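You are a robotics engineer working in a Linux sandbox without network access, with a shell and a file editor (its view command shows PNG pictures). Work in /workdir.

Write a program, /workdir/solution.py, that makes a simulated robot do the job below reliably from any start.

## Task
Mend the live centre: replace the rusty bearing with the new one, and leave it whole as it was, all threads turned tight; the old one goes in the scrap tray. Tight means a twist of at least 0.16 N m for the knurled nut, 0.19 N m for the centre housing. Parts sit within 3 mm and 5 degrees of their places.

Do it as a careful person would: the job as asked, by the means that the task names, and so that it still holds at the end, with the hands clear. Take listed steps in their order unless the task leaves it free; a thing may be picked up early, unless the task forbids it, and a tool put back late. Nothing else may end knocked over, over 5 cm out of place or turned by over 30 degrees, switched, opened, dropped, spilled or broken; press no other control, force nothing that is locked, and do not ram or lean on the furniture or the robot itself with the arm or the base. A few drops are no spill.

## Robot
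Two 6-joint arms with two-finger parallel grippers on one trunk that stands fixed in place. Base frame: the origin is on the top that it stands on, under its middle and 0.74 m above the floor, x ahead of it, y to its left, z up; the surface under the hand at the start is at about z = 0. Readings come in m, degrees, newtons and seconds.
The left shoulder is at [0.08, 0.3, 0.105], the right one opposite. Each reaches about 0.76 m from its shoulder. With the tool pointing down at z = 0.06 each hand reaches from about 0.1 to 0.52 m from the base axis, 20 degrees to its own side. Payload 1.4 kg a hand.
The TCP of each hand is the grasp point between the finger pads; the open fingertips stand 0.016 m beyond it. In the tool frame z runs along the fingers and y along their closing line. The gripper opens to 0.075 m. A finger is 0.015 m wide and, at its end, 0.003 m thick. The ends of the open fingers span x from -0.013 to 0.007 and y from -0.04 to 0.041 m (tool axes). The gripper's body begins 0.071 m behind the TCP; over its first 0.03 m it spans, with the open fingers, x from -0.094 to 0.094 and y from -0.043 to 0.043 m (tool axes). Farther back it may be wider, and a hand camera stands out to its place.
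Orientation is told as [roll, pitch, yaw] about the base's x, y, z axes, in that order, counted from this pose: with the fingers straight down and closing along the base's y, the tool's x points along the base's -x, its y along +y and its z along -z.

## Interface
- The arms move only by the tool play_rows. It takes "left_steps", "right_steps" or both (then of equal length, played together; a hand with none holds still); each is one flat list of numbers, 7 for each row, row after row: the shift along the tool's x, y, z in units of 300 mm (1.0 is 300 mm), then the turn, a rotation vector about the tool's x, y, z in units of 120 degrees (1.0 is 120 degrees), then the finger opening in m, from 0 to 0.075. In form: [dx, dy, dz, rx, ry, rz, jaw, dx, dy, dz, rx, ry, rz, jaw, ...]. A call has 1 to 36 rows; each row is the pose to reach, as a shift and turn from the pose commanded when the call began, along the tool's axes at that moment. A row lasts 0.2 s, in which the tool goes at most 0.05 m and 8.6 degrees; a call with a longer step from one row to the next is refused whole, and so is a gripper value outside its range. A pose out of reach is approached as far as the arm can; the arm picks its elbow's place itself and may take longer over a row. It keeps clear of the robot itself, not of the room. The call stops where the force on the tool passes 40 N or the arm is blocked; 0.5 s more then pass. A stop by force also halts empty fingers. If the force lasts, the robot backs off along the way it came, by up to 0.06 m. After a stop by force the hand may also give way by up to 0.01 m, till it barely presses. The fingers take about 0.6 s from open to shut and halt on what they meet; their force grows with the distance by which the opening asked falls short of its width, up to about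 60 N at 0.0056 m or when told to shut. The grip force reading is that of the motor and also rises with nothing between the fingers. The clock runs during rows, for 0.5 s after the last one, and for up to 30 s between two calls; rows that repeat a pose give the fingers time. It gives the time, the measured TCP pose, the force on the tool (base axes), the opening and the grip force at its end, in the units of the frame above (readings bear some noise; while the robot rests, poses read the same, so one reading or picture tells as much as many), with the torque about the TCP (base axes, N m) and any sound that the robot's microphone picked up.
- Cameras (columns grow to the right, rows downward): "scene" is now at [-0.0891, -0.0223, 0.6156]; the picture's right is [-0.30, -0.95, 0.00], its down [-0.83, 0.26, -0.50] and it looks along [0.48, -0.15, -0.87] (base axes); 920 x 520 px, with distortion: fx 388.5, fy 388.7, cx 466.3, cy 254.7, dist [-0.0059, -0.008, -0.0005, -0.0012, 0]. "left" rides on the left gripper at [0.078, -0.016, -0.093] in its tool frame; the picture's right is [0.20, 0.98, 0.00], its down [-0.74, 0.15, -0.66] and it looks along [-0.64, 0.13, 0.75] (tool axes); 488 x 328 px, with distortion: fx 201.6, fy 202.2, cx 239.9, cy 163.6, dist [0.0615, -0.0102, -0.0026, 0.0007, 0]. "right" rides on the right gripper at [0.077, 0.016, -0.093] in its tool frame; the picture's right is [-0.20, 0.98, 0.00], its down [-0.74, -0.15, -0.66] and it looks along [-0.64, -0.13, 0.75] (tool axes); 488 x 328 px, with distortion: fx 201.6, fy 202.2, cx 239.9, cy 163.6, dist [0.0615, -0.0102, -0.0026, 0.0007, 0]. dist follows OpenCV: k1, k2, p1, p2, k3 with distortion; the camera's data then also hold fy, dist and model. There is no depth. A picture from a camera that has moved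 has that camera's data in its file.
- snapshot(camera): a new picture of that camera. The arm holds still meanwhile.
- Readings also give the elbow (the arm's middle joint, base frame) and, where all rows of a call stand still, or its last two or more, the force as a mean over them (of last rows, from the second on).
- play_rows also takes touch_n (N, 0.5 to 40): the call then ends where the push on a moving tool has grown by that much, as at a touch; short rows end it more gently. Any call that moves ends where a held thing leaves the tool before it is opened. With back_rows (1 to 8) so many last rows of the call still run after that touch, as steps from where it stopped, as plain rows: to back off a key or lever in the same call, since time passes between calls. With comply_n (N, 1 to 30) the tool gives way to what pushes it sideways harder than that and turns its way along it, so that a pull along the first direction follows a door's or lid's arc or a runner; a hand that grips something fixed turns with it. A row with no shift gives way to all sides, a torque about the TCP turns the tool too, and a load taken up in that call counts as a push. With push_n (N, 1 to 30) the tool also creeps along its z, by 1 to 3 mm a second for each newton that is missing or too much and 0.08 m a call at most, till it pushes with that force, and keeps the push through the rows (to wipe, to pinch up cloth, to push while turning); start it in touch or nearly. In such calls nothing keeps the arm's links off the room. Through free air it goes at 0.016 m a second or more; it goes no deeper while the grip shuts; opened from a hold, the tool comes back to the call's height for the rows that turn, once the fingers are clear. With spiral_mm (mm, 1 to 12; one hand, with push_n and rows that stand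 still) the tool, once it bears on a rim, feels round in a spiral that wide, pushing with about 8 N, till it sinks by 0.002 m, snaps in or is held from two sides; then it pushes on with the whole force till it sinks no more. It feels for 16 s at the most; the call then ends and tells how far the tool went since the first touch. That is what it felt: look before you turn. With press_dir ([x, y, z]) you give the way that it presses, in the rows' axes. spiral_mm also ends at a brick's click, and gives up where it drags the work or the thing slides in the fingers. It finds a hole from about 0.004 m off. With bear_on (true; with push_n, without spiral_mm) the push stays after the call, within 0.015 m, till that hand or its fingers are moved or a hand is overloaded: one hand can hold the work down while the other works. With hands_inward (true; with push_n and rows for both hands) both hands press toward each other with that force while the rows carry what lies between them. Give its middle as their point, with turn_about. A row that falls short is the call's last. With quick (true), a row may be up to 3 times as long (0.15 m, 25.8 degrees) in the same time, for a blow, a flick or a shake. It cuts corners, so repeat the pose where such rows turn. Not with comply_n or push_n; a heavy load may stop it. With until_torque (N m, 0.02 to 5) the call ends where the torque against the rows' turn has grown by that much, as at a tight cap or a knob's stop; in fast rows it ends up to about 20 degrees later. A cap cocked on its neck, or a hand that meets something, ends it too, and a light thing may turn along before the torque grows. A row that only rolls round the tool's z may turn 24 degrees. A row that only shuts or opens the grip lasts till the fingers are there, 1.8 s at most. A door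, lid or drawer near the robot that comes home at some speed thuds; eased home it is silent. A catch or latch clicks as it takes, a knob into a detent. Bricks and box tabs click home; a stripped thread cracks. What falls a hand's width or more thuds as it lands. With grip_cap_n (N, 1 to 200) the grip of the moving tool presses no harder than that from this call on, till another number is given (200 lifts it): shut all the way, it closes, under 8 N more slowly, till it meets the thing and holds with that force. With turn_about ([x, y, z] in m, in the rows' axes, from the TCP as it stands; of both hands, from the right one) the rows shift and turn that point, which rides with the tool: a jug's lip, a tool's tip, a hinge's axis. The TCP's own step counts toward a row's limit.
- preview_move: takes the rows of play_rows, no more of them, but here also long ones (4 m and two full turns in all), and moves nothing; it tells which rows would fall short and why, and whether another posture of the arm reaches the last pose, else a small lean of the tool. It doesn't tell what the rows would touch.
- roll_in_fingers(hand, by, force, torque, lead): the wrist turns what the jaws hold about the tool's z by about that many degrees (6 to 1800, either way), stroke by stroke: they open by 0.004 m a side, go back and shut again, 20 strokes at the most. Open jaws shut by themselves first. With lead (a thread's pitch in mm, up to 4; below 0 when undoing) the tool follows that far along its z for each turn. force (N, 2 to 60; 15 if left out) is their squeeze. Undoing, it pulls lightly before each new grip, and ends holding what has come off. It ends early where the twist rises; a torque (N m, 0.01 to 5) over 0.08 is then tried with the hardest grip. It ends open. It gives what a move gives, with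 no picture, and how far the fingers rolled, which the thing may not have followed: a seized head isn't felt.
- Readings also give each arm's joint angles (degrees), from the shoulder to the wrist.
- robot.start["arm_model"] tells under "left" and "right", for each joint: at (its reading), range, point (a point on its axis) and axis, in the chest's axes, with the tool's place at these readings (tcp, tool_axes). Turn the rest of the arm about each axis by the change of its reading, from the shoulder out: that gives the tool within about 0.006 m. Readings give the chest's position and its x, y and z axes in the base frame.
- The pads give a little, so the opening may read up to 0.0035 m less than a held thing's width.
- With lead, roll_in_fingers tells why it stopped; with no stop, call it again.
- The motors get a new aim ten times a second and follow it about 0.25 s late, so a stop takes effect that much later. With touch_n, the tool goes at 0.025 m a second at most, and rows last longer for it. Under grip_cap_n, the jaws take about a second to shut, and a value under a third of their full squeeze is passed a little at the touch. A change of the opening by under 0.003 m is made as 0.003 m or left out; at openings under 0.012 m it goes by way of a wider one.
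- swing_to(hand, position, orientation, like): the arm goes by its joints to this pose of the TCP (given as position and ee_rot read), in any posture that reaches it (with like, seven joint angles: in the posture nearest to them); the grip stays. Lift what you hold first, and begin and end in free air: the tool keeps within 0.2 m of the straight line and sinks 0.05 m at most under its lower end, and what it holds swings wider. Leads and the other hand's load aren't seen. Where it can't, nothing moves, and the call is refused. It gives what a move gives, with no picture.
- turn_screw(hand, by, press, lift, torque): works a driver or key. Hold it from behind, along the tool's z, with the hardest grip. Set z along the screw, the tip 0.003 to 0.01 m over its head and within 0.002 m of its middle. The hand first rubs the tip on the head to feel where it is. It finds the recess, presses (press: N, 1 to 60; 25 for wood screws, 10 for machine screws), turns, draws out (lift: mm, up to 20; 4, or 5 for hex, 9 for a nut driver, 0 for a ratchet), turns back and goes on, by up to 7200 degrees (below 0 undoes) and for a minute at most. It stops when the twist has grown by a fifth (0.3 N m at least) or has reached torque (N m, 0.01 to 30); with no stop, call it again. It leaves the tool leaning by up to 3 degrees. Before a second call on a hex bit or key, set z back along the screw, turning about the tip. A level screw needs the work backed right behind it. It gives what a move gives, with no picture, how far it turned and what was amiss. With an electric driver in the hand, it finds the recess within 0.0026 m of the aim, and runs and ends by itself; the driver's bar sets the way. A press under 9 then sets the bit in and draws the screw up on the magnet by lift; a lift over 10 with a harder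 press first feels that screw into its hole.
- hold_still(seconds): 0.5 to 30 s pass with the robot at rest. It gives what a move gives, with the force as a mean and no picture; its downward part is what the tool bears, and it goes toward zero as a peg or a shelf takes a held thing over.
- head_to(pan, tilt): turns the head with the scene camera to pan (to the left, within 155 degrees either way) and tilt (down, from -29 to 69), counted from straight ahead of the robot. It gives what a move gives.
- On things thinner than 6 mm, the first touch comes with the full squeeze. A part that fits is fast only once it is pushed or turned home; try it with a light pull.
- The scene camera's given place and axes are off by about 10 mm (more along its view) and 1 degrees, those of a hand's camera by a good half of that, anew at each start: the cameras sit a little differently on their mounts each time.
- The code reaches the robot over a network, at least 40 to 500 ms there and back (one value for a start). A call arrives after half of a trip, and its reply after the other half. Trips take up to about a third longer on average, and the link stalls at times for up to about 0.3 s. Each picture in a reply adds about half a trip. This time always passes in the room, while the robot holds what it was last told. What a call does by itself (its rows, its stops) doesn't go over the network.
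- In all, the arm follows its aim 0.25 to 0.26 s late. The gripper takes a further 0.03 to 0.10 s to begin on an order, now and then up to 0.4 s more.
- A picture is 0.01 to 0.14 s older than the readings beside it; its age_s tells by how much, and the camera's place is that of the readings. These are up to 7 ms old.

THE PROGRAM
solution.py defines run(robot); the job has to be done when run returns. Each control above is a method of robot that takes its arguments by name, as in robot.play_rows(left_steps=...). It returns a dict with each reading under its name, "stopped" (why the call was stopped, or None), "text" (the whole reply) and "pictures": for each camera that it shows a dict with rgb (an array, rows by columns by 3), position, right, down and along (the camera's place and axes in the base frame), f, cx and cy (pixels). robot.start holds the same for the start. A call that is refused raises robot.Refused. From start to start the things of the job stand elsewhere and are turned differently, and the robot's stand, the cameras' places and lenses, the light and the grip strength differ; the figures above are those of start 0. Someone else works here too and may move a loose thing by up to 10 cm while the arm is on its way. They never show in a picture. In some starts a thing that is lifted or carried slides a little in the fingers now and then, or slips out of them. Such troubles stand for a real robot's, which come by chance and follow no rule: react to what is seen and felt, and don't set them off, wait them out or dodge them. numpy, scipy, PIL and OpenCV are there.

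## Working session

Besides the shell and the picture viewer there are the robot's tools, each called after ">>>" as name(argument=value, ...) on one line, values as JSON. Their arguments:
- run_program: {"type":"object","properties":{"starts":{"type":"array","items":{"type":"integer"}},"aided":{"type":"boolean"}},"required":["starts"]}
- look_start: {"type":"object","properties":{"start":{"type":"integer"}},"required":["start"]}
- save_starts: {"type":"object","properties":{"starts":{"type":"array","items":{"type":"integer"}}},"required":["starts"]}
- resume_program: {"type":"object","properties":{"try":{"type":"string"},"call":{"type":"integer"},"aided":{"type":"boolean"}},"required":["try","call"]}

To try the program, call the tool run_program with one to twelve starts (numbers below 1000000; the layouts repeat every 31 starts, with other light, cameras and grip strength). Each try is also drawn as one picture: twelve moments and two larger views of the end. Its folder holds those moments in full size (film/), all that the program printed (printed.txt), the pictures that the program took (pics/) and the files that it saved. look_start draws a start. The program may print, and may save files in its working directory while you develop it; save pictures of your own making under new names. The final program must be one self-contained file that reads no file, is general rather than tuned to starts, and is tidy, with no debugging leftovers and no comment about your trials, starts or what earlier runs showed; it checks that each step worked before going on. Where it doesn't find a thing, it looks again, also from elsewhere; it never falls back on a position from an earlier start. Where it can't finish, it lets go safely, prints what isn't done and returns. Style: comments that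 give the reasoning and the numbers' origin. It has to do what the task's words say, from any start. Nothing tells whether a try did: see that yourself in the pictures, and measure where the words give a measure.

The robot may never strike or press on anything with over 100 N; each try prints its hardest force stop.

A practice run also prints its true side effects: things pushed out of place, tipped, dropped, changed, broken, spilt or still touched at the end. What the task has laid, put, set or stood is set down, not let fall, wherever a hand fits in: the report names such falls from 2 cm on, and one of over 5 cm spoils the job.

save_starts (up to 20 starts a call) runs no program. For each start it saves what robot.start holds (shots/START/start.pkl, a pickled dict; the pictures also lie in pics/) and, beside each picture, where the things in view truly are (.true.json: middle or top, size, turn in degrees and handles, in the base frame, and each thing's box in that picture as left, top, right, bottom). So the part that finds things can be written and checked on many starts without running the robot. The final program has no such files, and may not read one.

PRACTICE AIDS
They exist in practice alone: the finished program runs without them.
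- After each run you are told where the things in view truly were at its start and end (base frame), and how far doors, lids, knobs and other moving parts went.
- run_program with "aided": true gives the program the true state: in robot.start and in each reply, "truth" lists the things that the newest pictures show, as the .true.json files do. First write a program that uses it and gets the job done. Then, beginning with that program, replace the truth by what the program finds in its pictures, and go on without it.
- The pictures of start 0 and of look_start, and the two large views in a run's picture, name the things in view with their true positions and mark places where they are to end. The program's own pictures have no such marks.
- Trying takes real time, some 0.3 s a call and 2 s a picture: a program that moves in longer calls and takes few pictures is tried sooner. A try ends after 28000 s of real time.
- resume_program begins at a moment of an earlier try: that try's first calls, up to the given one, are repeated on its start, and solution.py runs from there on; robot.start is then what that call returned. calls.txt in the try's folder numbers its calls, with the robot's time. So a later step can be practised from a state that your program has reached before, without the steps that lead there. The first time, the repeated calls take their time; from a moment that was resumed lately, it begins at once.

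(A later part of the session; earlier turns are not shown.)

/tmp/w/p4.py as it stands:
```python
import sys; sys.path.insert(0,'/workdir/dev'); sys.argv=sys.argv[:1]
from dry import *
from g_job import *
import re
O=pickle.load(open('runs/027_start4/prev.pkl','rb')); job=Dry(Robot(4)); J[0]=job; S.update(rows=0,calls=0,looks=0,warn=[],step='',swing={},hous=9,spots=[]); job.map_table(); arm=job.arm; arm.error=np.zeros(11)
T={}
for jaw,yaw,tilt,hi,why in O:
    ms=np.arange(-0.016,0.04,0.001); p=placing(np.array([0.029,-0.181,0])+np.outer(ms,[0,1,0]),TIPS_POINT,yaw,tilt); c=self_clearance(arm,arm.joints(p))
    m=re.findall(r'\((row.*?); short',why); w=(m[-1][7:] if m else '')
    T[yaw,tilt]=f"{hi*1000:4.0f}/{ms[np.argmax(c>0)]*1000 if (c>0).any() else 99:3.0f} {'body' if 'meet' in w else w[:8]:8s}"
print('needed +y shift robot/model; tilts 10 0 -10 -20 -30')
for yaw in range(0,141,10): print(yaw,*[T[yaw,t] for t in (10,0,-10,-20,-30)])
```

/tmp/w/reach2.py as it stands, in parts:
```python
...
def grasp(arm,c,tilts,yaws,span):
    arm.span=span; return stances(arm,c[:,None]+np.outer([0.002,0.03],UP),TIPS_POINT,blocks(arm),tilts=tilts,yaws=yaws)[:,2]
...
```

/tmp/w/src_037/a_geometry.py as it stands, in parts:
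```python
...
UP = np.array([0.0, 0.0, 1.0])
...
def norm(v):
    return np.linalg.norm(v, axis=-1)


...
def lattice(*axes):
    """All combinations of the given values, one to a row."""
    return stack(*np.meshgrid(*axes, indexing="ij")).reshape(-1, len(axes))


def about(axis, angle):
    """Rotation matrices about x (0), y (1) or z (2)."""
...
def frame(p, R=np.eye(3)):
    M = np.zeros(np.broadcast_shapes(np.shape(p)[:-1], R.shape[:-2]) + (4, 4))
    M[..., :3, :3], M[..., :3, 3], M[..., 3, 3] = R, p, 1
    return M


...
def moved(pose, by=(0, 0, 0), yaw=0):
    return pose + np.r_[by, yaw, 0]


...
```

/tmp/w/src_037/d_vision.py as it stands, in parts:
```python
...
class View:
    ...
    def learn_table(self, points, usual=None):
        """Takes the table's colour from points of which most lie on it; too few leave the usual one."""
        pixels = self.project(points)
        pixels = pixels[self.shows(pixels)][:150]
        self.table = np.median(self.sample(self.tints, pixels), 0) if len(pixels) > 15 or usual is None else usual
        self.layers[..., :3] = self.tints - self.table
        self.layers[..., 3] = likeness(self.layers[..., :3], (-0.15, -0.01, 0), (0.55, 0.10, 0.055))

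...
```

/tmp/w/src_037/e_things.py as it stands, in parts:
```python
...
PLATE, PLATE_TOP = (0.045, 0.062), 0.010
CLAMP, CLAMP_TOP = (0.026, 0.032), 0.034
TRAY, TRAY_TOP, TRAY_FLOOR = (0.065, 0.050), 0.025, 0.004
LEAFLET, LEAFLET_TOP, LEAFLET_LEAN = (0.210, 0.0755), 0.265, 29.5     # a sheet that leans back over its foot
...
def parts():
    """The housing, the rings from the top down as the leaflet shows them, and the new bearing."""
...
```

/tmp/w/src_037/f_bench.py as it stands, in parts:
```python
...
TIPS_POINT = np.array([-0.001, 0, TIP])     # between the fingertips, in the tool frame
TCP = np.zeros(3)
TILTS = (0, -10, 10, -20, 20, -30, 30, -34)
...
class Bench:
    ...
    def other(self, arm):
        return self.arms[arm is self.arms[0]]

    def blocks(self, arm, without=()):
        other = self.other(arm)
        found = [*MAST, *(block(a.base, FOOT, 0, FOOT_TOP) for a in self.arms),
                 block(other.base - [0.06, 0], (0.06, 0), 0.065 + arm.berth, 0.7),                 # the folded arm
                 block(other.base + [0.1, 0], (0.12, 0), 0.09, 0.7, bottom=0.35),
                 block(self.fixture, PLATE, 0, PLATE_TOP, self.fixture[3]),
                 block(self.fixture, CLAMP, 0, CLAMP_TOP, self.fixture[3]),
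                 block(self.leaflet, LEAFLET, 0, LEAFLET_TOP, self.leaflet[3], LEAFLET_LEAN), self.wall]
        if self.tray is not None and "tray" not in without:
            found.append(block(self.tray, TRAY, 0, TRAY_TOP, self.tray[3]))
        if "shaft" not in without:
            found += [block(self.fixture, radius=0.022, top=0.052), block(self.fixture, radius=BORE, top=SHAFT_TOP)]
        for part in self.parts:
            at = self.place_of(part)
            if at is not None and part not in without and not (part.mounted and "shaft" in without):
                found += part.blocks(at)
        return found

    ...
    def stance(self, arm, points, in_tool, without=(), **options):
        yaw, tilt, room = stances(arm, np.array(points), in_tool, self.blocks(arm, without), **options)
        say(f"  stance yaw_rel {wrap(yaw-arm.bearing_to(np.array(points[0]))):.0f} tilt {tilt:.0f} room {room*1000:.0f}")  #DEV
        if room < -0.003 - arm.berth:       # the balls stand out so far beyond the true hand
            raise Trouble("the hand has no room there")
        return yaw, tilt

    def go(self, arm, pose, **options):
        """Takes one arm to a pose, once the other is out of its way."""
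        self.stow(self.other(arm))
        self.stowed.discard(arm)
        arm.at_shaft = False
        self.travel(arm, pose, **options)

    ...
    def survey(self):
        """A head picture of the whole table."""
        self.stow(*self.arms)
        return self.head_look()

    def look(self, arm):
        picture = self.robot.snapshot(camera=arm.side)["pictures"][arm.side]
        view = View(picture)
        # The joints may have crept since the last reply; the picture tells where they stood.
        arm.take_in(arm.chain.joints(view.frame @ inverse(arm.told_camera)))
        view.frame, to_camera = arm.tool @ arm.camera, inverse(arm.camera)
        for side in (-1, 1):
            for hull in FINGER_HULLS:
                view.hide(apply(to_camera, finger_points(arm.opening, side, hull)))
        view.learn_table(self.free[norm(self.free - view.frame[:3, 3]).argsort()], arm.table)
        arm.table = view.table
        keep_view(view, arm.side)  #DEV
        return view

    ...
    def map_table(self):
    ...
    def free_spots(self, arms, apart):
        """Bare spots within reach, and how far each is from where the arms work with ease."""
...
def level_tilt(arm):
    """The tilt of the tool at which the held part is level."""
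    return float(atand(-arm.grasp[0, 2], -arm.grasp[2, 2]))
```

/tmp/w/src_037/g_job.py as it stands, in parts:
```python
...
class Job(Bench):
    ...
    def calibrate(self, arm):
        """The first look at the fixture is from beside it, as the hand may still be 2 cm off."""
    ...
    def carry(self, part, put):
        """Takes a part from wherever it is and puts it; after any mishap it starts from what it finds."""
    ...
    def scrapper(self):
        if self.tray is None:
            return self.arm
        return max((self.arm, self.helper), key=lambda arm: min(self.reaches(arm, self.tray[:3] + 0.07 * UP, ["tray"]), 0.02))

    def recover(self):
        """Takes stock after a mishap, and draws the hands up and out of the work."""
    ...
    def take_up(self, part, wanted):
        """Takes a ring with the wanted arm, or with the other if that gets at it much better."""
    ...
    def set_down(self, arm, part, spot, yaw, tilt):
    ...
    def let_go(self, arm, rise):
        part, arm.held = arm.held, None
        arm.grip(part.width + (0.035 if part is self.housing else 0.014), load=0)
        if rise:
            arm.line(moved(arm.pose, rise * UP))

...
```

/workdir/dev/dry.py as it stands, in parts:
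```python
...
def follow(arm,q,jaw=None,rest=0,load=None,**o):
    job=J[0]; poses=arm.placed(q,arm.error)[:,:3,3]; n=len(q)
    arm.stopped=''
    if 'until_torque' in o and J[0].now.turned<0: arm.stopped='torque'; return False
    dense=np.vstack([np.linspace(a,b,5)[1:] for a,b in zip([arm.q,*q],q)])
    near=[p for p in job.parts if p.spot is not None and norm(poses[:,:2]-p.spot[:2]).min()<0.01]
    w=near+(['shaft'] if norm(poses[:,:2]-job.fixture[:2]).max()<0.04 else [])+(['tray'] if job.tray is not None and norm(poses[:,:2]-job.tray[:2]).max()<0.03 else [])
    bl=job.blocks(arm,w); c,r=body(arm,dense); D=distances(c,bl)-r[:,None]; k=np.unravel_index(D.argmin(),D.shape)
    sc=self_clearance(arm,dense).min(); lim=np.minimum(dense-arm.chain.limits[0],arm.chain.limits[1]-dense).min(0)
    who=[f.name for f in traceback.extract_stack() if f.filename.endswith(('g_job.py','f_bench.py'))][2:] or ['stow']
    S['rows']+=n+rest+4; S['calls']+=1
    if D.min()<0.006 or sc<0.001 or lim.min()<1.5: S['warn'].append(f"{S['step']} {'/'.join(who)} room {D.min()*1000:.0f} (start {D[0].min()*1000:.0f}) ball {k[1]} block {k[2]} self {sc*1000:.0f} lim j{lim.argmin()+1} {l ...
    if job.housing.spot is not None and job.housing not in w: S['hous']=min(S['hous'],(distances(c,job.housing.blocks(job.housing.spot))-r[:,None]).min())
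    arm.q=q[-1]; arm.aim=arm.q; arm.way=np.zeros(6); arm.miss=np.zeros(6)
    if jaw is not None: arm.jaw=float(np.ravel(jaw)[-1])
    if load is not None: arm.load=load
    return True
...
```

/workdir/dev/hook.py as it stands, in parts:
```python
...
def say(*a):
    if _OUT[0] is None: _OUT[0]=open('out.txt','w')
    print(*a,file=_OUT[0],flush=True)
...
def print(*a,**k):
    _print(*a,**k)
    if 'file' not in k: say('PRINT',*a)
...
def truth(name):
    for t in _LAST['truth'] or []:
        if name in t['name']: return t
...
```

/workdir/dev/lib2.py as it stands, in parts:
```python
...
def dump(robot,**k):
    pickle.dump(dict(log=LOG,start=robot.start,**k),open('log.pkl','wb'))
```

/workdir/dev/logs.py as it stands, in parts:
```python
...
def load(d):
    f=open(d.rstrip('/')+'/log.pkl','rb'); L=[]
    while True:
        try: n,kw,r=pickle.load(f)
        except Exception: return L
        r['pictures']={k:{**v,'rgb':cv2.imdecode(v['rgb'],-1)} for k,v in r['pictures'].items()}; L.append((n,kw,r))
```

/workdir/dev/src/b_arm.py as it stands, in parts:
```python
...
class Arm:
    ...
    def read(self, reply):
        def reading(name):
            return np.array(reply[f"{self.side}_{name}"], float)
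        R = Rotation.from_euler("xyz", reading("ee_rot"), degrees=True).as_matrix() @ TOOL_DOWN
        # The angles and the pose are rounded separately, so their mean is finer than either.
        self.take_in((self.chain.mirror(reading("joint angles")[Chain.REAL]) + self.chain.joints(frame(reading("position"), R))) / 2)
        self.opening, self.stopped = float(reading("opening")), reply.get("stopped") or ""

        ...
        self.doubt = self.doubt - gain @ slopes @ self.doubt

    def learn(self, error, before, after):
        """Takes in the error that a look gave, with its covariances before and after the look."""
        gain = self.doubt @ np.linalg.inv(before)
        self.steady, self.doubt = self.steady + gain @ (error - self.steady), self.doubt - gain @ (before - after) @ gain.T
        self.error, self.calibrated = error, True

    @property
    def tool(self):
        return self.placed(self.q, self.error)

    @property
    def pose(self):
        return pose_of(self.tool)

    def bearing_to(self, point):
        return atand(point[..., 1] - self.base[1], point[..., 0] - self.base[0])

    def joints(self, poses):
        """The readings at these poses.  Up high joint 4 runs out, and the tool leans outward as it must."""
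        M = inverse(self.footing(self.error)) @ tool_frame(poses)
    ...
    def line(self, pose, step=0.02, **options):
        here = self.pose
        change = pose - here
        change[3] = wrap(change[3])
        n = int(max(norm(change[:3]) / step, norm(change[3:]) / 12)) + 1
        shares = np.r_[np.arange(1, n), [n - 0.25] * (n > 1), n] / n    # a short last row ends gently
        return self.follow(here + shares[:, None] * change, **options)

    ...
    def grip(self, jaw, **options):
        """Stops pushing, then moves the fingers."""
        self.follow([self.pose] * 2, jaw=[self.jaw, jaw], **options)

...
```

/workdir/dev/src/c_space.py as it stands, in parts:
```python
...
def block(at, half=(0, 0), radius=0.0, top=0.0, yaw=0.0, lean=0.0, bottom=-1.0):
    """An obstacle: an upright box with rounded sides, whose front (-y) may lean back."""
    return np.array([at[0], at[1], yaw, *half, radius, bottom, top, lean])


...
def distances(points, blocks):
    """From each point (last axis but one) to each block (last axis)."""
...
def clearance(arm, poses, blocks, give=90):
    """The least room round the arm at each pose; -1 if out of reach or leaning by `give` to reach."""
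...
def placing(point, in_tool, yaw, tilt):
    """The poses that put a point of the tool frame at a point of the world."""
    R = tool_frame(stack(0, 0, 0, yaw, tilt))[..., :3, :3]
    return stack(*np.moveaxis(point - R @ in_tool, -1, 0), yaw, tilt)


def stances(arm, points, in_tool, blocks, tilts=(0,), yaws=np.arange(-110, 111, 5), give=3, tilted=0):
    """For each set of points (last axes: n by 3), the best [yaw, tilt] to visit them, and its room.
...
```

```bash
cd /workdir; cat > /tmp/w/l4.py <<'E'
import sys,pickle,builtins; sys.path[:0]=['/workdir/dev','/workdir/dev/src']
builtins.say=lambda *a:None
from g_job import *
class R: start=pickle.load(open('/workdir/shots/4/start.pkl','rb'))
J=Job(R); J.fixture=np.array([0.212,-0.156,0,-45.]); J.leaflet=np.array([3,0,0,0.]); J.wall=block((5,5))
for p in J.parts: p.mounted=False
def blocks(arm):
    b=J.blocks(arm); del b[4]; other=J.other(arm); return b+[block(other.base-[0.06,0],(0.06,0),0.045,0.7,bottom=0.1)]
T=np.array([-40,-34,-30,-20,-10,0,10,20,30,40,46]); Y=np.arange(-115,116,10)
c=np.array([float(sys.argv[1]),float(sys.argv[2]),0])
for arm in J.arms[::-1]:
  print(arm.side,'bearing',arm.bearing_to(c))
  rows=[]
  for offs in ([(0,0)],[(x,y) for x in (-0.004,0,0.004) for y in (-0.004,0,0.004)]):
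    arm.span=0.047; yaw,tilt=lattice(Y,T).T; ab=arm.bearing_to(c)+yaw
    r=np.max([clearance(arm,placing(c+np.outer([0.002,0.03],UP),TIPS_POINT+[*o,0],ab[:,None],tilt[:,None]),blocks(arm),3).min(-1) for o in offs],0).reshape(len(Y),-1); rows.append(r)
  print('     ',*[f'{t:3d}' for t in T],'  |',*[f'{t:3d}' for t in T])
  for i,y in enumerate(Y): print(f'{y:5d}',*[f'{max(v*1000,-99):3.0f}' for v in rows[0][i]],'  |',*[f'{max(v*1000,-99):3.0f}' for v in rows[1][i]])
E
python3 /tmp/w/l4.py 0.029 -0.181; python3 /tmp/w/l4.py 0.001 -0.064 | head -26
```

```text
right bearing 104.64635097195975
      -40 -34 -30 -20 -10   0  10  20  30  40  46   | -40 -34 -30 -20 -10   0  10  20  30  40  46
 -115 -28 -36 -32 -32 -30 -24 -27 -99 -99 -99 -99   | -24 -31 -29 -28 -28 -23 -23 -99 -99 -99 -99
 -105 -35 -30 -23 -24 -29 -24 -20 -21 -99 -99 -99   | -30 -23 -21 -20 -25 -24 -19 -17 -99 -99 -99
  -95 -22 -22 -23 -21 -22 -23 -20 -17 -99 -99 -99   | -20 -20 -20 -18 -18 -19 -19 -16 -99 -99 -99
  -85 -17 -19 -20 -21 -20 -17 -19 -17 -17 -99 -99   | -15 -14 -16 -16 -16 -14 -16 -16 -15 -99 -99
  -75 -12 -11 -12 -17 -21 -18 -19 -17 -17 -99 -99   |  -8  -7  -7 -11 -16 -15 -13 -15 -16 -99 -99
  -65  -9  -5  -6 -11 -17 -23 -19 -18 -20 -19 -99   |  -7  -1  -1  -6 -11 -17 -15 -13 -14 -16 -99
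  -55  -9  -2  -3  -6 -12 -18 -25 -21 -17 -19 -20   |  -7   1   2  -1  -6 -13 -19 -16 -14 -17 -19
  -45  -9   1   1  -3  -7 -13 -21 -28 -26 -23 -21   |  -7   1   4   2  -1  -8 -15 -22 -21 -20 -20
  -35  -9   0   0   1  -3  -7 -15 -23 -30 -33 -31   |  -7   2   0   1   2  -2 -10 -18 -25 -28 -29
  -25 -19 -16 -13  -5   1  -3  -8 -16 -24 -30 -31   | -15 -11  -9   1   5   2  -4 -12 -19 -26 -27
  -15 -40 -40 -39 -25  -3  -9 -25 -26 -23 -23 -23   | -38 -37 -34 -18   1  -4 -20 -22 -20 -19 -20
   -5 -40 -40 -40 -40 -11 -20 -41 -47 -43 -26 -99   | -40 -40 -40 -34  -9 -16 -36 -42 -37 -22 -99
    5 -40 -40 -40 -40 -18 -37 -45 -52 -47 -25 -99   | -40 -40 -40 -35 -17 -33 -40 -48 -41 -24 -99
   15 -40 -40 -40 -31 -16 -29 -44 -48 -34 -21 -20   | -40 -40 -40 -26 -14 -26 -41 -43 -30 -18 -18
   25 -40 -39 -34 -19 -16 -32 -39 -36 -23 -19 -20   | -40 -34 -29 -14 -12 -27 -36 -31 -19 -15 -20
   35 -25 -20 -17  -5 -12 -16 -22 -16 -14 -19 -22   | -19 -15 -11  -3  -8 -12 -18 -11 -11 -17 -20
   45  -9   1   4   2  -1  -4  -7 -10 -14 -22 -29   |  -7   3   7   4   0  -2  -5  -7 -12 -20 -26
   55  -9   1   2  -2  -6 -10 -13 -16 -22 -28 -31   |  -7   1   6   3  -1  -5  -8 -11 -17 -24 -27
   65  -9  -2  -3  -8 -12 -13 -15 -23 -31 -33 -99   |  -7  -1   1  -3  -7  -8 -12 -19 -27 -29 -99
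   75  -9  -6  -8 -11 -11 -15 -23 -27 -27 -99 -99   |  -7  -3  -5  -7  -7 -11 -19 -23 -23 -99 -99
   85  -9 -10 -10  -9 -13 -22 -23 -21 -20 -99 -99   |  -7  -6  -6  -6  -9 -18 -18 -17 -16 -99 -99
   95  -9  -8  -9 -12 -21 -21 -18 -16 -99 -99 -99   |  -8  -6  -6  -7 -16 -15 -14 -14 -99 -99 -99
  105 -13 -15 -16 -20 -20 -16 -15 -99 -99 -99 -99   | -11 -10 -11 -15 -15 -15 -15 -15 -99 -99 -99
  115 -20 -19 -20 -21 -16 -15 -20 -99 -99 -99 -99   | -15 -16 -17 -16 -15 -15 -15 -99 -99 -99 -99
left bearing -93.69942175276633
      -40 -34 -30 -20 -10   0  10  20  30  40  46   | -40 -34 -30 -20 -10   0  10  20  30  40  46
 -115 -40 -40 -40 -26  -5  -8 -23 -99 -99 -99 -99   | -40 -40 -40 -22  -3  -4 -18 -99 -99 -99 -99
 -105 -40 -40 -40 -26  -7 -14 -25 -99 -99 -99 -99   | -40 -40 -38 -23  -7  -9 -20 -99 -99 -99 -99
  -95 -40 -40 -40 -26 -16 -22 -27 -32 -99 -99 -99   | -40 -40 -40 -21 -12 -17 -22 -28 -99 -99 -99
  -85 -99 -99 -99 -99 -29 -29 -29 -28 -26 -26 -25   | -99 -99 -99 -99 -25 -25 -25 -24 -22 -22 -22
  -75 -99 -99 -99 -99 -99 -37 -31 -24 -19 -19 -20   | -99 -99 -99 -99 -99 -32 -26 -20 -15 -17 -20
  -65 -99 -99 -99 -99 -99 -99 -32 -20 -17 -19 -19   | -99 -99 -99 -99 -99 -39 -27 -16 -15 -16 -15
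  -55 -99 -99 -99 -99 -99 -99 -34 -17 -17 -16 -13   | -99 -99 -99 -99 -99 -99 -28 -16 -15 -12 -11
  -45 -99 -99 -99 -99 -99 -99 -35 -17 -16 -13 -17   | -99 -99 -99 -99 -99 -99 -30 -16 -13  -9 -13
  -35 -99 -99 -99 -99 -99 -99 -36 -23 -15 -20 -18   | -99 -99 -99 -99 -99 -99 -31 -18 -10 -15 -15
  -25 -99 -99 -99 -99 -99 -99 -37 -25 -23 -20 -16   | -99 -99 -99 -99 -99 -99 -32 -20 -18 -16 -12
  -15 -99 -99 -99 -99 -99 -99 -38 -28 -25 -17 -11   | -99 -99 -99 -99 -99 -99 -33 -23 -21 -12  -7
   -5 -99 -99 -99 -99 -99 -99 -38 -28 -20 -17 -18   | -99 -99 -99 -99 -99 -99 -34 -24 -16 -14 -14
    5 -99 -99 -99 -99 -99 -99 -39 -22 -14 -18 -18   | -99 -99 -99 -99 -99 -99 -35 -18 -10 -18 -18
   15 -99 -99 -99 -99 -99 -99 -38 -14  -7 -18 -18   | -99 -99 -99 -99 -99 -99 -34 -10  -7 -17 -18
   25 -99 -99 -99 -99 -99 -99 -38  -6   0  -2  -7   | -99 -99 -99 -99 -99 -99 -33  -3   0   0  -4
   35 -99 -99 -99 -99 -99 -99 -37 -12   1  -1 -11   | -99 -99 -99 -99 -99 -99 -32  -8   5   3  -7
   45 -99 -99 -99 -99 -99 -99 -36 -14  -2  -6 -20   | -99 -99 -99 -99 -99 -99 -31 -11   2  -2 -16
   55 -99 -99 -99 -99 -99 -99 -37 -21  -6  -3 -20   | -99 -99 -99 -99 -99 -99 -32 -17  -2  -1 -17
   65 -99 -99 -99 -99 -99 -99 -34 -25 -15 -11 -23   | -99 -99 -99 -99 -99 -40 -29 -21 -10  -9 -18
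   75 -99 -99 -99 -99 -99 -40 -34 -31 -23 -15 -26   | -99 -99 -99 -99 -99 -37 -29 -26 -19 -13 -23
   85 -99 -99 -99 -99 -30 -34 -30 -26 -25 -20 -30   | -99 -99 -99 -99 -29 -29 -26 -22 -20 -18 -25
   95 -26 -26 -23 -25 -28 -26 -29 -29 -99 -99 -99   | -22 -22 -22 -21 -24 -24 -25 -25 -99 -99 -99
  105 -21 -22 -22 -22 -20 -22 -27 -99 -99 -99 -99   | -20 -20 -19 -17 -16 -18 -22 -99 -99 -99 -99
  115 -16 -18 -19 -21 -20 -18 -25 -99 -99 -99 -99   | -13 -13 -14 -16 -16 -13 -20 -99 -99 -99 -99
right bearing 104.05909095131844
      -40 -34 -30 -20 -10   0  10  20  30  40  46   | -40 -34 -30 -20 -10   0  10  20  30  40  46
 -115 -11 -12 -13 -15 -15 -16 -33 -99 -99 -99 -99   |  -9  -7  -8 -10 -12 -14 -27 -99 -99 -99 -99
 -105 -15 -15 -15 -15 -16 -19 -32 -40 -99 -99 -99   | -12 -12 -13 -14 -15 -15 -27 -40 -99 -99 -99
  -95 -20 -17 -16 -19 -20 -20 -32 -40 -40 -99 -99   | -16 -15 -15 -15 -17 -15 -26 -40 -40 -99 -99
  -85 -20 -20 -20 -20 -20 -20 -31 -40 -40 -28 -19   | -20 -20 -20 -20 -20 -16 -25 -40 -37 -22 -13
  -75 -20 -20 -20 -20 -20 -20 -31 -40 -34 -17 -12   | -20 -20 -20 -20 -20 -20 -25 -40 -28 -12  -7
  -65 -20 -20 -21 -22 -20 -20 -32 -40 -26 -15  -8   | -20 -20 -20 -20 -20 -20 -25 -40 -20 -10  -4
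  -55 -26 -26 -26 -26 -24 -21 -32 -40 -21 -12  -4   | -25 -26 -26 -25 -21 -21 -25 -39 -20  -7   0
  -45 -26 -26 -26 -26 -26 -27 -33 -39 -21  -8   0   | -26 -26 -26 -26 -21 -22 -26 -34 -18  -4   0
  -35 -99 -26 -26 -26 -27 -27 -35 -34 -20  -4   2   | -99 -26 -26 -26 -26 -27 -28 -29 -16   0   3
  -25 -99 -26 -26 -26 -30 -27 -36 -30 -16   1   4   | -99 -26 -26 -26 -27 -27 -30 -25 -12   3   6
  -15 -99 -99 -26 -31 -32 -29 -38 -26 -11   6   4   | -99 -99 -26 -27 -32 -27 -32 -21  -7   8   7
   -5 -99 -99 -26 -32 -36 -32 -40 -23  -5  -1  -1   | -99 -99 -26 -32 -34 -28 -35 -18  -2   4   3
    5 -99 -99 -26 -32 -36 -32 -40 -21 -13 -24 -25   | -99 -99 -26 -32 -36 -31 -37 -21 -10 -19 -20
   15 -99 -99 -39 -40 -40 -34 -40 -21 -16 -22 -23   | -99 -40 -34 -36 -38 -32 -39 -21 -12 -19 -21
   25 -99 -40 -40 -40 -40 -39 -40 -21 -21 -13 -16   | -99 -40 -40 -40 -40 -36 -40 -21 -17  -9 -11
   35 -99 -40 -40 -40 -40 -40 -40 -21 -21  -9  -5   | -99 -40 -40 -40 -40 -39 -40 -21 -20  -5  -2
   45 -40 -40 -40 -40 -40 -40 -40 -21 -21 -13  -9   | -40 -40 -40 -40 -40 -40 -40 -21 -20  -9  -6
   55 -40 -40 -40 -40 -40 -40 -40 -21 -21 -16 -14   | -40 -40 -40 -40 -40 -40 -40 -21 -19 -11  -9
   65 -39 -40 -40 -40 -40 -40 -40 -21 -21 -18 -15   | -34 -40 -40 -40 -40 -40 -40 -20 -17 -14 -13
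   75 -22 -32 -40 -40 -40 -40 -40 -18 -17 -17 -15   | -16 -26 -35 -40 -40 -40 -40 -15 -15 -15 -15
   85 -13 -15 -23 -38 -40 -40 -40 -20 -20 -17 -17   | -10  -9 -17 -33 -40 -40 -40 -17 -15 -15 -15
   95  -9  -9  -9 -20 -34 -40 -40 -21 -20 -99 -99   |  -7  -6  -6 -14 -28 -40 -40 -20 -20 -99 -99
  105  -9  -6  -6  -7 -22 -40 -40 -23 -99 -99 -99   |  -7  -3  -3  -3 -16 -35 -40 -20 -99 -99 -99
  115  -9  -4  -5  -5 -11 -34 -40 -99 -99 -99 -99   |  -7  -1   0  -0  -5 -28 -40 -99 -99 -99 -99
```

```bash
cd /workdir; sed -e 's/arm.span=0.047/arm.span=0.0/' -e 's/\[(x,y) for x in (-0.004,0,0.004) for y in (-0.004,0,0.004)\]/[(0,0),(0.006,0),(-0.006,0)]/' /tmp/w/l4.py > /tmp/w/l4b.py; python3 /tmp/w/l4b.py 0.029 -0.181;  python3 /tmp/w/l4b.py 0.001 -0.064 | head -26
```

```text
right bearing 104.64635097195975
      -40 -34 -30 -20 -10   0  10  20  30  40  46   | -40 -34 -30 -20 -10   0  10  20  30  40  46
 -115 -28 -36 -32 -16 -14 -13 -10 -99 -99 -99 -99   | -24 -35 -27 -15 -13 -12 -10 -99 -99 -99 -99
 -105 -35 -30 -22 -12  -8  -7  -6  -5 -99 -99 -99   | -33 -26 -17 -11  -7  -7  -6  -5 -99 -99 -99
  -95 -13  -6  -6  -7  -5  -5  -6  -4 -99 -99 -99   |  -8  -6  -6  -6  -5  -4  -5  -4 -99 -99 -99
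  -85  -9  -1  -1  -1  -3  -4  -6  -7  -4 -99 -99   |  -6  -1   1  -1  -1  -3  -4  -4  -3 -99 -99
  -75  -9   1   4   1  -1  -5  -6  -9  -4 -99 -99   |  -6   4   4   2   2  -2  -4  -7  -4 -99 -99
  -65  -9   1   8   5   1  -5  -6 -10  -8  -7 -99   |  -6   4   9   9   2  -1  -6  -7  -5  -5 -99
  -55  -9   1   8   9   3  -3  -9 -10 -12  -9 -12   |  -6   4   8  13   6   1  -5  -7 -10  -9 -10
  -45  -9   1   8   9   5  -1  -9 -10 -14 -15 -18   |  -6   4   8  14  10   2  -4 -10 -11 -15 -17
  -35  -9   1   8   9   5   1  -7 -14 -14 -19 -22   |  -6   4   8  12  10   4  -1  -9 -14 -16 -19
  -25 -19 -16 -13  -5   5   1  -7 -12 -19 -22 -24   | -19 -15 -13  -3   7   5  -6  -7 -14 -19 -23
  -15 -40 -40 -39 -25  -3  -9 -25 -26 -23 -23 -29   | -40 -40 -38 -21  -0  -6 -23 -25 -21 -19 -24
   -5 -40 -40 -40 -40 -11 -20 -41 -47 -43 -26 -99   | -40 -40 -40 -34 -11 -19 -37 -45 -38 -26 -99
    5 -40 -40 -40 -40 -18 -37 -45 -52 -47 -25 -99   | -40 -40 -40 -35 -18 -33 -40 -49 -41 -25 -99
   15 -40 -40 -40 -31 -16 -29 -44 -48 -34 -21 -20   | -40 -40 -40 -27 -14 -25 -42 -42 -29 -20 -20
   25 -40 -39 -34 -19 -16 -32 -39 -36 -23 -19 -21   | -40 -36 -31 -15 -12 -29 -38 -31 -18 -16 -19
   35 -25 -20 -17  -5 -12 -16 -22 -16 -17 -22 -29   | -22 -17 -13  -4 -10 -15 -20 -16 -13 -19 -24
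   45  -9   1   4   2  -1  -3 -10 -14 -17 -22 -29   |  -6   4   7   4  -1  -2  -5 -11 -15 -19 -24
   55  -9   1   8   9   1  -5  -8 -11 -14 -22 -20   |  -6   4   8  10   7  -1  -6  -9 -12 -19 -20
   65  -9   1   8   6  -2  -4  -6  -9 -13 -19 -99   |  -6   4   8  11   4  -3  -5  -6 -10 -19 -99
   75  -9   1   6   3  -3  -5  -6  -7 -13 -99 -99   |  -6   3   6   8   0  -3  -5  -6 -10 -99 -99
   85  -9   1   2  -0  -3  -6  -5  -6  -6 -99 -99   |  -6   1   5   4  -3  -5  -5  -4  -6 -99 -99
   95  -9   0  -0  -4  -6  -7  -4  -6 -99 -99 -99   |  -6   1   4   1  -3  -6  -4  -3 -99 -99 -99
  105  -9  -1  -1  -4  -8  -7  -4 -99 -99 -99 -99   |  -6  -1   0  -3  -5  -5  -4  -5 -99 -99 -99
  115  -9  -3  -5  -7 -10  -7  -8 -99 -99 -99 -99   |  -6  -3  -4  -7  -8  -5  -4 -99 -99 -99 -99
left bearing -93.69942175276633
      -40 -34 -30 -20 -10   0  10  20  30  40  46   | -40 -34 -30 -20 -10   0  10  20  30  40  46
 -115 -40 -40 -40 -26  -5  -8 -23 -99 -99 -99 -99   | -40 -40 -40 -22  -1  -5 -21 -99 -99 -99 -99
 -105 -40 -40 -40 -26  -6 -14 -25 -99 -99 -99 -99   | -40 -40 -39 -23  -6 -12 -23 -99 -99 -99 -99
  -95 -40 -40 -40 -26 -16 -22 -27 -32 -99 -99 -99   | -40 -40 -40 -22 -15 -21 -26 -31 -99 -99 -99
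  -85 -99 -99 -99 -99 -29 -29 -29 -28 -22 -15 -18   | -99 -99 -99 -99 -29 -29 -29 -28 -19 -12 -17
  -75 -99 -99 -99 -99 -99 -37 -31 -24 -14  -5  -6   | -99 -99 -99 -99 -99 -36 -30 -23 -11  -4  -4
  -65 -99 -99 -99 -99 -99 -99 -32 -20  -5  -2   0   | -99 -99 -99 -99 -99 -40 -30 -18  -5  -1   1
  -55 -99 -99 -99 -99 -99 -99 -34 -16  -5   0   2   | -99 -99 -99 -99 -99 -99 -31 -13  -4   1   3
  -45 -99 -99 -99 -99 -99 -99 -35 -13  -5   2  -2   | -99 -99 -99 -99 -99 -99 -31 -10  -3   2   1
  -35 -99 -99 -99 -99 -99 -99 -36 -12  -5  -2  -5   | -99 -99 -99 -99 -99 -99 -32 -10  -2   1  -2
  -25 -99 -99 -99 -99 -99 -99 -37 -12  -4  -7  -4   | -99 -99 -99 -99 -99 -99 -32 -10  -4  -5  -1
  -15 -99 -99 -99 -99 -99 -99 -38 -12  -9  -9  -3   | -99 -99 -99 -99 -99 -99 -32 -10  -7  -5  -0
   -5 -99 -99 -99 -99 -99 -99 -38 -14 -15 -17 -18   | -99 -99 -99 -99 -99 -99 -33 -13 -11 -14 -16
    5 -99 -99 -99 -99 -99 -99 -39 -21 -14 -18 -18   | -99 -99 -99 -99 -99 -99 -33 -17 -10 -18 -18
   15 -99 -99 -99 -99 -99 -99 -38 -19 -11 -18 -18   | -99 -99 -99 -99 -99 -99 -33 -13 -10 -18 -18
   25 -99 -99 -99 -99 -99 -99 -38 -14  -7  -2  -7   | -99 -99 -99 -99 -99 -99 -32 -10  -2  -2  -2
   35 -99 -99 -99 -99 -99 -99 -37 -13  -9  -4 -11   | -99 -99 -99 -99 -99 -99 -32 -10  -6  -4  -8
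   45 -99 -99 -99 -99 -99 -99 -36 -20 -15  -9 -20   | -99 -99 -99 -99 -99 -99 -32 -17 -12  -9 -17
   55 -99 -99 -99 -99 -99 -99 -35 -19 -14  -8 -20   | -99 -99 -99 -99 -99 -99 -31 -16 -11  -7 -16
   65 -99 -99 -99 -99 -99 -99 -34 -17 -11 -11 -23   | -99 -99 -99 -99 -99 -40 -31 -15  -8  -9 -19
   75 -99 -99 -99 -99 -99 -40 -32 -21 -10 -14 -26   | -99 -99 -99 -99 -99 -40 -30 -19  -9 -10 -23
   85 -99 -99 -99 -99 -20 -34 -30 -25 -20 -16 -30   | -99 -99 -99 -99 -15 -33 -30 -24 -19 -15 -26
   95 -15 -12 -12 -11  -9 -26 -29 -29 -99 -99 -99   | -14 -12 -11 -11  -8 -24 -29 -29 -99 -99 -99
  105 -14  -6  -4  -5  -5 -19 -27 -99 -99 -99 -99   |  -8  -5  -4  -5  -5 -17 -26 -99 -99 -99 -99
  115  -9   1  -0  -0  -2 -13 -25 -99 -99 -99 -99   |  -6   1   1  -0  -1  -9 -23 -99 -99 -99 -99
right bearing 104.05909095131844
      -40 -34 -30 -20 -10   0  10  20  30  40  46   | -40 -34 -30 -20 -10   0  10  20  30  40  46
 -115  -9   0   0  -6 -10 -14 -33 -99 -99 -99 -99   |  -6   0   1  -4  -9 -13 -26 -99 -99 -99 -99
 -105  -9   0  -2  -3  -2  -4 -32 -40 -99 -99 -99   |  -6   0   0  -2  -2  -1 -25 -40 -99 -99 -99
  -95  -9  -7  -8  -6  -3  -7 -32 -40 -40 -99 -99   |  -7  -5  -6  -5  -3  -6 -24 -40 -40 -99 -99
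  -85 -13 -14 -13  -7 -10 -11 -31 -40 -40 -28 -19   | -13 -13 -10  -7  -8 -10 -24 -40 -40 -26 -16
  -75 -20 -17 -14 -15 -17 -15 -31 -40 -34 -15  -4   | -18 -14 -14 -12 -15 -15 -24 -40 -31 -12  -1
  -65 -20 -20 -21 -22 -20 -15 -32 -40 -26  -3   0   | -20 -20 -20 -21 -20 -15 -25 -40 -22   0   0
  -55 -26 -26 -26 -26 -24 -17 -32 -40 -19   0   3   | -26 -26 -26 -26 -20 -17 -26 -40 -14   0   3
  -45 -26 -26 -26 -26 -26 -27 -33 -39 -12   0   4   | -26 -26 -26 -26 -25 -24 -28 -36  -7   0   4
  -35 -99 -26 -26 -26 -27 -27 -35 -34 -11   0   4   | -99 -26 -26 -26 -26 -27 -30 -32  -7   2   7
  -25 -99 -26 -26 -26 -30 -27 -36 -30 -12   2   4   | -99 -26 -26 -26 -28 -27 -33 -27  -7   2   7
  -15 -99 -99 -26 -31 -32 -29 -38 -26 -11   6   4   | -99 -99 -26 -27 -32 -27 -35 -23  -5   6   7
   -5 -99 -99 -26 -32 -36 -32 -40 -23 -10  -1  -1   | -99 -99 -26 -31 -36 -30 -38 -21  -5   0  -0
    5 -99 -99 -26 -32 -36 -32 -40 -21 -13 -24 -25   | -99 -99 -26 -32 -36 -32 -40 -21 -13 -22 -24
   15 -99 -99 -39 -40 -40 -34 -40 -21 -11 -22 -23   | -99 -99 -35 -37 -40 -34 -40 -21 -11 -22 -21
   25 -99 -40 -40 -40 -40 -39 -40 -21 -10 -13 -16   | -99 -40 -40 -40 -40 -36 -40 -19  -9 -10 -13
   35 -99 -40 -40 -40 -40 -40 -40 -21  -8   2   4   | -99 -40 -40 -40 -40 -40 -40 -17  -5   2   4
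   45 -40 -40 -40 -40 -40 -40 -40 -19  -5   0   3   | -40 -40 -40 -40 -40 -40 -40 -16  -4   0   3
   55 -40 -40 -40 -40 -40 -40 -40 -16  -6  -1   1   | -40 -40 -40 -40 -40 -40 -40 -14  -4   0   1
   65 -39 -40 -40 -40 -40 -40 -40 -16  -6  -2  -1   | -34 -40 -40 -40 -40 -40 -40 -11  -5  -0   0
   75 -22 -32 -40 -40 -40 -40 -40 -17  -6  -2  -3   | -18 -27 -36 -40 -40 -40 -40 -11  -5  -2  -1
   85  -9 -15 -23 -38 -40 -40 -40 -19  -6  -8  -7   |  -7 -10 -19 -36 -40 -40 -40 -13  -5  -6  -7
   95  -9   1  -4 -20 -34 -40 -40 -21  -8 -99 -99   |  -6   1   1 -17 -31 -40 -40 -15  -8 -99 -99
  105  -9   1   3  -3 -22 -40 -40 -23 -99 -99 -99   |  -6   1   5   1 -18 -37 -40 -18 -99 -99 -99
  115  -9   1   3   0 -11 -34 -40 -99 -99 -99 -99   |  -6   1   5   4  -6 -30 -40 -99 -99 -99 -99
```

```bash
cd /workdir; python3 /tmp/w/p4.py 2>&1 | tail -18; python3 -c "
import pickle; O=pickle.load(open('runs/027_start4/prev.pkl','rb')); print(O[0],len(O))"; ls -d runs/*start4 runs/*start35; grep -l "is mended" runs/*start4/out.txt runs/*start35/out.txt; grep -l "is mended" runs/*start{6,19,37,50,68,99,81}/out.txt 2>/dev/null
```

```text
needed +y shift robot/model; tilts 10 0 -10 -20 -30
0   32/ 32 body       32/ 34 body       32/ 99 body       32/ 99 body       32/ 99 body    
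10   29/ 28 body       29/ 31 body       32/ 35 body       32/ 36 body       32/ 34 body    
20   29/ 99 body       32/ 31 body       32/ 27 body       29/ 31 body       29/ 26 body    
30   32/ 99 body       32/ 29 body       29/ 24 body       26/ 24 body       20/ 17 body    
40   32/ 99 body       29/ 25 body       26/ 20 body       20/ 16 body       14/  9 body    
50   32/ 37 body       26/ 21 body       20/ 14 body       11/  9 body        8/  5 body    
60   29/ 31 body       23/ 15 body       14/  9 body        8/  5 body        2/  1 body    
70   26/ 24 body       17/  8 body        8/  5 body       32/  1 body       32/ -4 body    
80   20/ 22 body       11/  4 body       32/  0 body       32/ -4 body       32/ -9 body    
90   32/ 99 body       32/ 17 body       32/ -5 body       32/-10 body       32/-14 body    
100   32/ 99 body       32/ 99 body       32/ 20 body       32/ -6 body       32/-16 body    
110   32/ 99 body       32/ 99 body       32/ 26 body       32/  3 body       32/-16 body    
120   32/ 99 body       32/ 99 body       32/ 21 body       32/  3 body       32/-16 body    
130   32/ 99 body       32/ 38 body       32/ 21 body       32/  0 body       32/-16 body    
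140   29/ 37 body       32/ 23 body       32/ 15 body       32/  2 body       32/-15 body    
(0.045, 0, 10, 0.032, "right hand would fall short: row 2 (row 2: the arm would meet the robot's body; short by 0.007 m and 0.0 degrees; no clear posture reaches the last pose from here; it does with the tool turned by [-15.0, 0.0, -3.0] degrees about the base axes)") 75
runs/006_start4
runs/011_start4
runs/017_start4
runs/026_start4
runs/027_start4
runs/031_start35
runs/032_start35
runs/033_start4
runs/034_start4
runs/035_start4
runs/036_start4
runs/037_start35
runs/038_start4
runs/039_start4
runs/031_start35/out.txt
runs/031_start50/out.txt
runs/032_start50/out.txt
runs/032_start68/out.txt
```

```bash
cd /workdir; cat > /tmp/w/reach3.py <<'E'
exec(open('/tmp/w/reach2.py').read().split("T=(0,")[0])
xs=np.arange(-0.045,0.16,0.015); ys=np.arange(-0.30,0.01,0.015); P=lattice(xs,ys,[0])
T=(0,-10,10,-20,20,-30,30,-34,40,46); Y=np.arange(-115,116,10)
def hook(arm,c,span):
    arm.span=span
    return np.max([stances(arm,c[:,None]+np.outer([0.009,0.025],UP),TIPS_POINT+[0,s*span/2,0],blocks(arm),tilts=T,yaws=Y)[:,2] for s in ({-1,1} if span else {1})],0)
for name,f in [('closed',lambda a,c:hook(a,c,0)),('one finger',lambda a,c:hook(a,c,0.075))]:
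    r=np.array([np.concatenate([f(arm,c) for c in np.array_split(P,30)]) for arm in J.arms]).reshape(2,len(xs),len(ys))
    print(name); print('      '+''.join(f'{y*100:4.0f}' for y in ys[::-1]))
    for i in range(len(xs))[::-1]:
        print(f'{xs[i]*100:5.1f} '+''.join(('   .' if r[1,i,j]>0.016 else f'{max(r[1,i,j]*1000,-99):4.0f}') for j in range(len(ys))[::-1]))
E
python3 /tmp/w/reach3.py
```

```text
closed
         0  -1  -3  -4  -6  -7  -9 -10 -12 -13 -15 -16 -18 -19 -21 -22 -24 -25 -27 -28 -30
 15.0    .   .   .   .   .   .   .   .   .   .   .   .   .   .   .   .   .   .   .   .   .
 13.5    .   .   .   .   .   .   .   .   .   .   .   .   .   .   .   .   .   .  12  14  12
 12.0    .   .   .   .   .   .   .   .   .   .   .   .   .   .  16  16  15  12   8   4   3
 10.5    .   .   .   .   .   .   .   .   .   .   .   .  11   8   7   7   7   5  -2  -7  -9
  9.0    .   .   .   .   .   .   .   .   .   .   .   .  14   2  -7  -8  -8  -8 -11 -17 -19
  7.5    9  10  12   .   .   .   .   .   .   .   .   .  14   2 -13 -22 -23 -23 -23 -25 -30
  6.0   -4  -1  11   9  15   .   .   .   .   .   .   .  14   2 -13 -28 -28 -32 -32 -32 -33
  4.5   -6  -6   0  11  11   .   .   .   .   .   .   .  14   1 -13 -22 -24 -30 -35 -33 -30
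  3.0  -15 -10  -6   0  10  11   .   .   .   .   .   .  10   1  -7  -9 -16 -22 -20 -20 -21
  1.5  -16 -15 -14  -5   9  11   .   .   .   .   .   .  11   8   6   0  -4  -6 -10  -8  -9
  0.0  -18 -20 -15  -6   7  11   .   .   .   .   .   .  15  12  11   7   3   6   4   4   2
 -1.5  -18 -15 -11  -6   9  13   .   .   .   .   .   .   .   .   .  12  12  16  12  14  12
 -3.0  -19 -18  -6  -0  10   .   .   .   .   .   .   .   .   .   .   .   .   .   .   .   .
 -4.5  -19 -18  -6   6  15   .   .   .   .   .   .   .   .   .   .   .   .   .   .   .   .
one finger
         0  -1  -3  -4  -6  -7  -9 -10 -12 -13 -15 -16 -18 -19 -21 -22 -24 -25 -27 -28 -30
 15.0    .   .   .   .   .   .   .   .   .   .   .   .   .   .   .   .   .   .   .   .   .
 13.5    .   .   .   .   .   .   .   .   .   .   .   .   .   .   .   .   .   .   .   .  16
 12.0    .   .   .   .   .   .   .   .   .   .   .   .   .   .  15   .  16  16  14  11   9
 10.5    .   .   .   .   .   .   .   .   .   .   .   .   .   9   6   6   6   7   5   1  -0
  9.0    .   .   .   .   .   .   .   .   .   .   .   .  13   3  -6  -6  -6  -6  -7  -8  -9
  7.5   11  14   .   .   .   .   .   .   .   .   .   .  15   3  -9 -18 -16 -15 -20 -17 -21
  6.0   -3   0  11   .   .   .   .   .   .   .   .  13  14   3  -9 -20 -21 -24 -27 -29 -32
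  4.5   -6  -6  -0  11  11   .   .   .   .   .   .  11  11   3  -9 -16 -16 -19 -22 -19 -21
  3.0  -15 -10  -6   1  12   .   .   .   .   .   .  12   9   3  -6  -6  -6  -8 -10 -10 -12
  1.5  -15 -15 -15  -5   9  15   .   .   .   .   .  14  14   8   7   8   7   4   4   2  -1
  0.0  -15 -15 -15  -7   7  13  13  16   .   .   .   .   .  13  12  13  15  13  10  11   8
 -1.5  -15 -15 -10  -5   9  15   .   .   .   .   .   .   .   .   .   .   .   .   .   .  12
 -3.0  -16 -13  -6   0  10   .   .   .   .   .   .   .   .   .   .   .   .   .   .   .   .
 -4.5  -16 -12  -1   8  15   .   .   .   .   .   .   .   .   .   .   .   .   .   .   .   .
```

```bash
cd /workdir; cat > /tmp/w/e41.py <<'E'
import sys; sys.path.insert(0,'/workdir/dev'); from ed import *
sub('f_bench.py',"        view.learn_table(self.free[norm(self.free - view.frame[:3, 3]).argsort()], arm.table)\n",
'''        spots = self.free[distances(np.linspace(self.free, view.frame[:3, 3], 15), [self.sheet]).min((0, 2)) > 0]
        view.learn_table(spots[norm(spots - view.frame[:3, 3]).argsort()], arm.table)
''')
sub('f_bench.py',"""                 block(self.fixture, CLAMP, 0, CLAMP_TOP, self.fixture[3]),
                 block(self.leaflet, LEAFLET, 0, LEAFLET_TOP, self.leaflet[3], LEAFLET_LEAN), self.wall]
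""","""                 block(self.fixture, CLAMP, 0, CLAMP_TOP, self.fixture[3]), self.sheet, self.wall]
""")
sub('f_bench.py',"    def blocks(self, arm, without=()):\n","""    @property
    def sheet(self):
        return block(self.leaflet, LEAFLET, 0, LEAFLET_TOP, self.leaflet[3], LEAFLET_LEAN)

    def blocks(self, arm, without=()):
""")
E
python3 /tmp/w/e41.py; cat > dev/inject.py <<'E'
KEY={'knurled nut':'nut','green seal':'seal','red bearing':'red','distance ring':'distance','thrust race':'thrust','brass spacer':'brass','centre housing':'housing'}
def true_of(part): return truth(KEY.get(part.name,part.name))
def upset(job,arm,part,kind,rng):
    """puts the held part into an odd pose"""
    global TILTS
    say('INJECT',part.name,kind)
    if kind=='lie':
        for _ in range(40):
            spots,strain=job.free_spots([arm],0.09); spot=spots[rng.integers(len(spots))]
            try:
                yaw,tilt=job.stance(arm,spot+np.outer([0.002,0.06],UP),arm.grasp[:3,3],tilts=(level_tilt(arm),),yaws=np.array([rng.uniform(-50,50)]))
                d=about(2,yaw)[:,0]*rng.choice([1,-1]); ends=spot+np.outer([0.05,0.1,0.15],d)
                if norm(ends[:,None]-job.free).min(1).max()<0.012 and distances(ends+0.01*UP,job.blocks(arm)).min()>0.05 and clearance(arm,placing(spot+0.07*d+0.12*UP,TCP,yaw,tilt)[None],job.blocks(arm))[0]>0.01: break
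            except Trouble: pass
        job.go(arm,placing(spot+0.05*UP,arm.grasp[:3,3],yaw,tilt),rest=1); arm.line(placing(spot,arm.grasp[:3,3],yaw,tilt),load=0,rest=1)
        arm.grip(0.0,grip_cap_n=12); arm.line(moved(arm.pose,0.065*d-0.008*UP),step=0.01); arm.held=None; arm.grip(0.07); arm.line(moved(arm.pose,0.08*UP),rest=8)
    elif kind=='edge':
        Job.park(job,arm,part); keep=TILTS; TILTS=(-33,-30,-27,-24,-20); lt=job.least_tilt; job.least_tilt=lambda:0
        try: job.take_up(part,arm)
        finally: TILTS=keep; job.least_tilt=lt
        arm=job.arm if job.arm.held else job.helper
        for _ in range(60):
            spots,strain=job.free_spots([arm],0.04); spot=spots[rng.integers(len(spots))]
            try: yaw,tilt=job.stance(arm,spot+np.outer([0.016,0.06],UP),arm.grasp[:3,3],tilts=(47,),yaws=np.array([rng.uniform(-70,70)])); break
            except Trouble: pass
        job.go(arm,placing(spot+0.06*UP,arm.grasp[:3,3],yaw,tilt),rest=1); job.set_down(arm,part,spot,yaw,tilt)
    else:
        for _ in range(60):
            if kind=='plate':
                p=rng.uniform(-1,1,2)*np.add(PLATE,0.012)
                if (np.abs(p)<np.add(CLAMP,part.radius*0.7)).all(): continue
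                spot=job.fixture[:3]+about(2,job.fixture[3])@np.r_[p,0.04 if (np.abs(p)<np.add(CLAMP,part.radius)).all() else 0.018]
            elif kind=='tray': spot=job.tray[:3]*[1,1,0]+about(2,job.tray[3])@np.r_[rng.uniform(-1,1,2)*np.add(TRAY,0.008),0.033]
            elif kind=='ring':
                o=[p for p in job.parts[1:] if p.spot is not None]; spot=o[rng.integers(len(o))].spot+about(2,rng.uniform(0,360))@[rng.uniform(0.012,0.024),0,0.022]
            elif kind=='mast': spot=about(2,rng.uniform(-110,110))@[rng.uniform(0.066,0.08),0,0.004]
            elif kind=='foot': spot=np.r_[rng.uniform(0.01,0.11),np.sign(arm.base[1])*rng.uniform(0.165,0.185),0.004]
            try: yaw,tilt=job.stance(arm,spot+np.outer([0,0.04],UP),arm.grasp[:3,3],tilts=TILTS+(40,46)); break
            except Trouble: pass
        job.go(arm,placing(spot+0.04*UP,arm.grasp[:3,3],yaw,tilt),rest=1); arm.line(placing(spot,arm.grasp[:3,3],yaw,tilt),rest=1); job.let_go(arm,0.04)
    part.spot=None; return arm
E
cat dev/inject.py > dev/x12.py; cat >> dev/x12.py <<'E'
class Collect(Job):
    def park(s,arm,part,taker=None):
        kind='lie' if part is s.housing else s.kinds.pop()
        if kind=='tray' and (s.tray is None or s.scrapper() is not arm): kind='edge'
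        try: arm=upset(s,arm,part,kind,s.rng)
        except Trouble as e: say('inject failed',e); s.recover(); return Job.park(s,arm,part) if arm.held else None
        v=s.survey(); t=true_of(part); s.note(part,kind,'head',v,t)
        if not t: return
        for whim in (-45,40):
            arm.whim=whim; c=np.array(t['centre'])+np.r_[s.rng.uniform(-0.012,0.012,2),0]; at=np.array([0.01,0,0.12 if part is s.housing else 0.06])
            try: s.go(arm,placing(c,at,*s.stance(arm,[c],at,tilts=TILTS,give=15)),jaw=0.055,rest=1)
            except Trouble: continue
            v=s.look(arm); s.note(part,kind,'hand',v,true_of(part) or t)
        arm.whim=0
        if part is s.housing: s.extra=[block(t['centre'],radius=0.085,top=0.05)]
        else: part.spot=np.array(t['centre'])
    extra=[]
    def blocks(s,*a,**k): return Job.blocks(s,*a,**k)+s.extra
    def watch(s): pass
    def note(s,part,kind,cam,v,t):
        s.data.append(dict(name=part.name,kind=kind,cam=cam,n=_LAST['n'],frame=v.frame,open=v.open.astype(np.uint8),table=v.table,truth=t,fixture=s.fixture,tray=s.tray,leaflet=s.leaflet,others={p.name:p.spot for p in s.parts if p.spot is not None and p is not part}))
        _pk.dump(s.data,open('odd.pkl','wb')); say('NOTE',part.name,kind,cam,t)
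def run(robot):
    job=Collect(robot); job.data=[]; job.rng=np.random.default_rng(int(abs(robot.start['right_position'][0])*1e5)); job.kinds=list(job.rng.permutation(['edge']*4+['plate']*2+['tray','ring']))
    job.map_table(); job.calibrate(job.arm)
    for part in (job.housing,job.nut,*job.rings,job.rusty,job.new):
        try: job.carry(part,job.park)
        except Trouble as e: say('skip',e)
E
python3 dev/build.py dev dev/x12.py
```

```text
1982 lines
```

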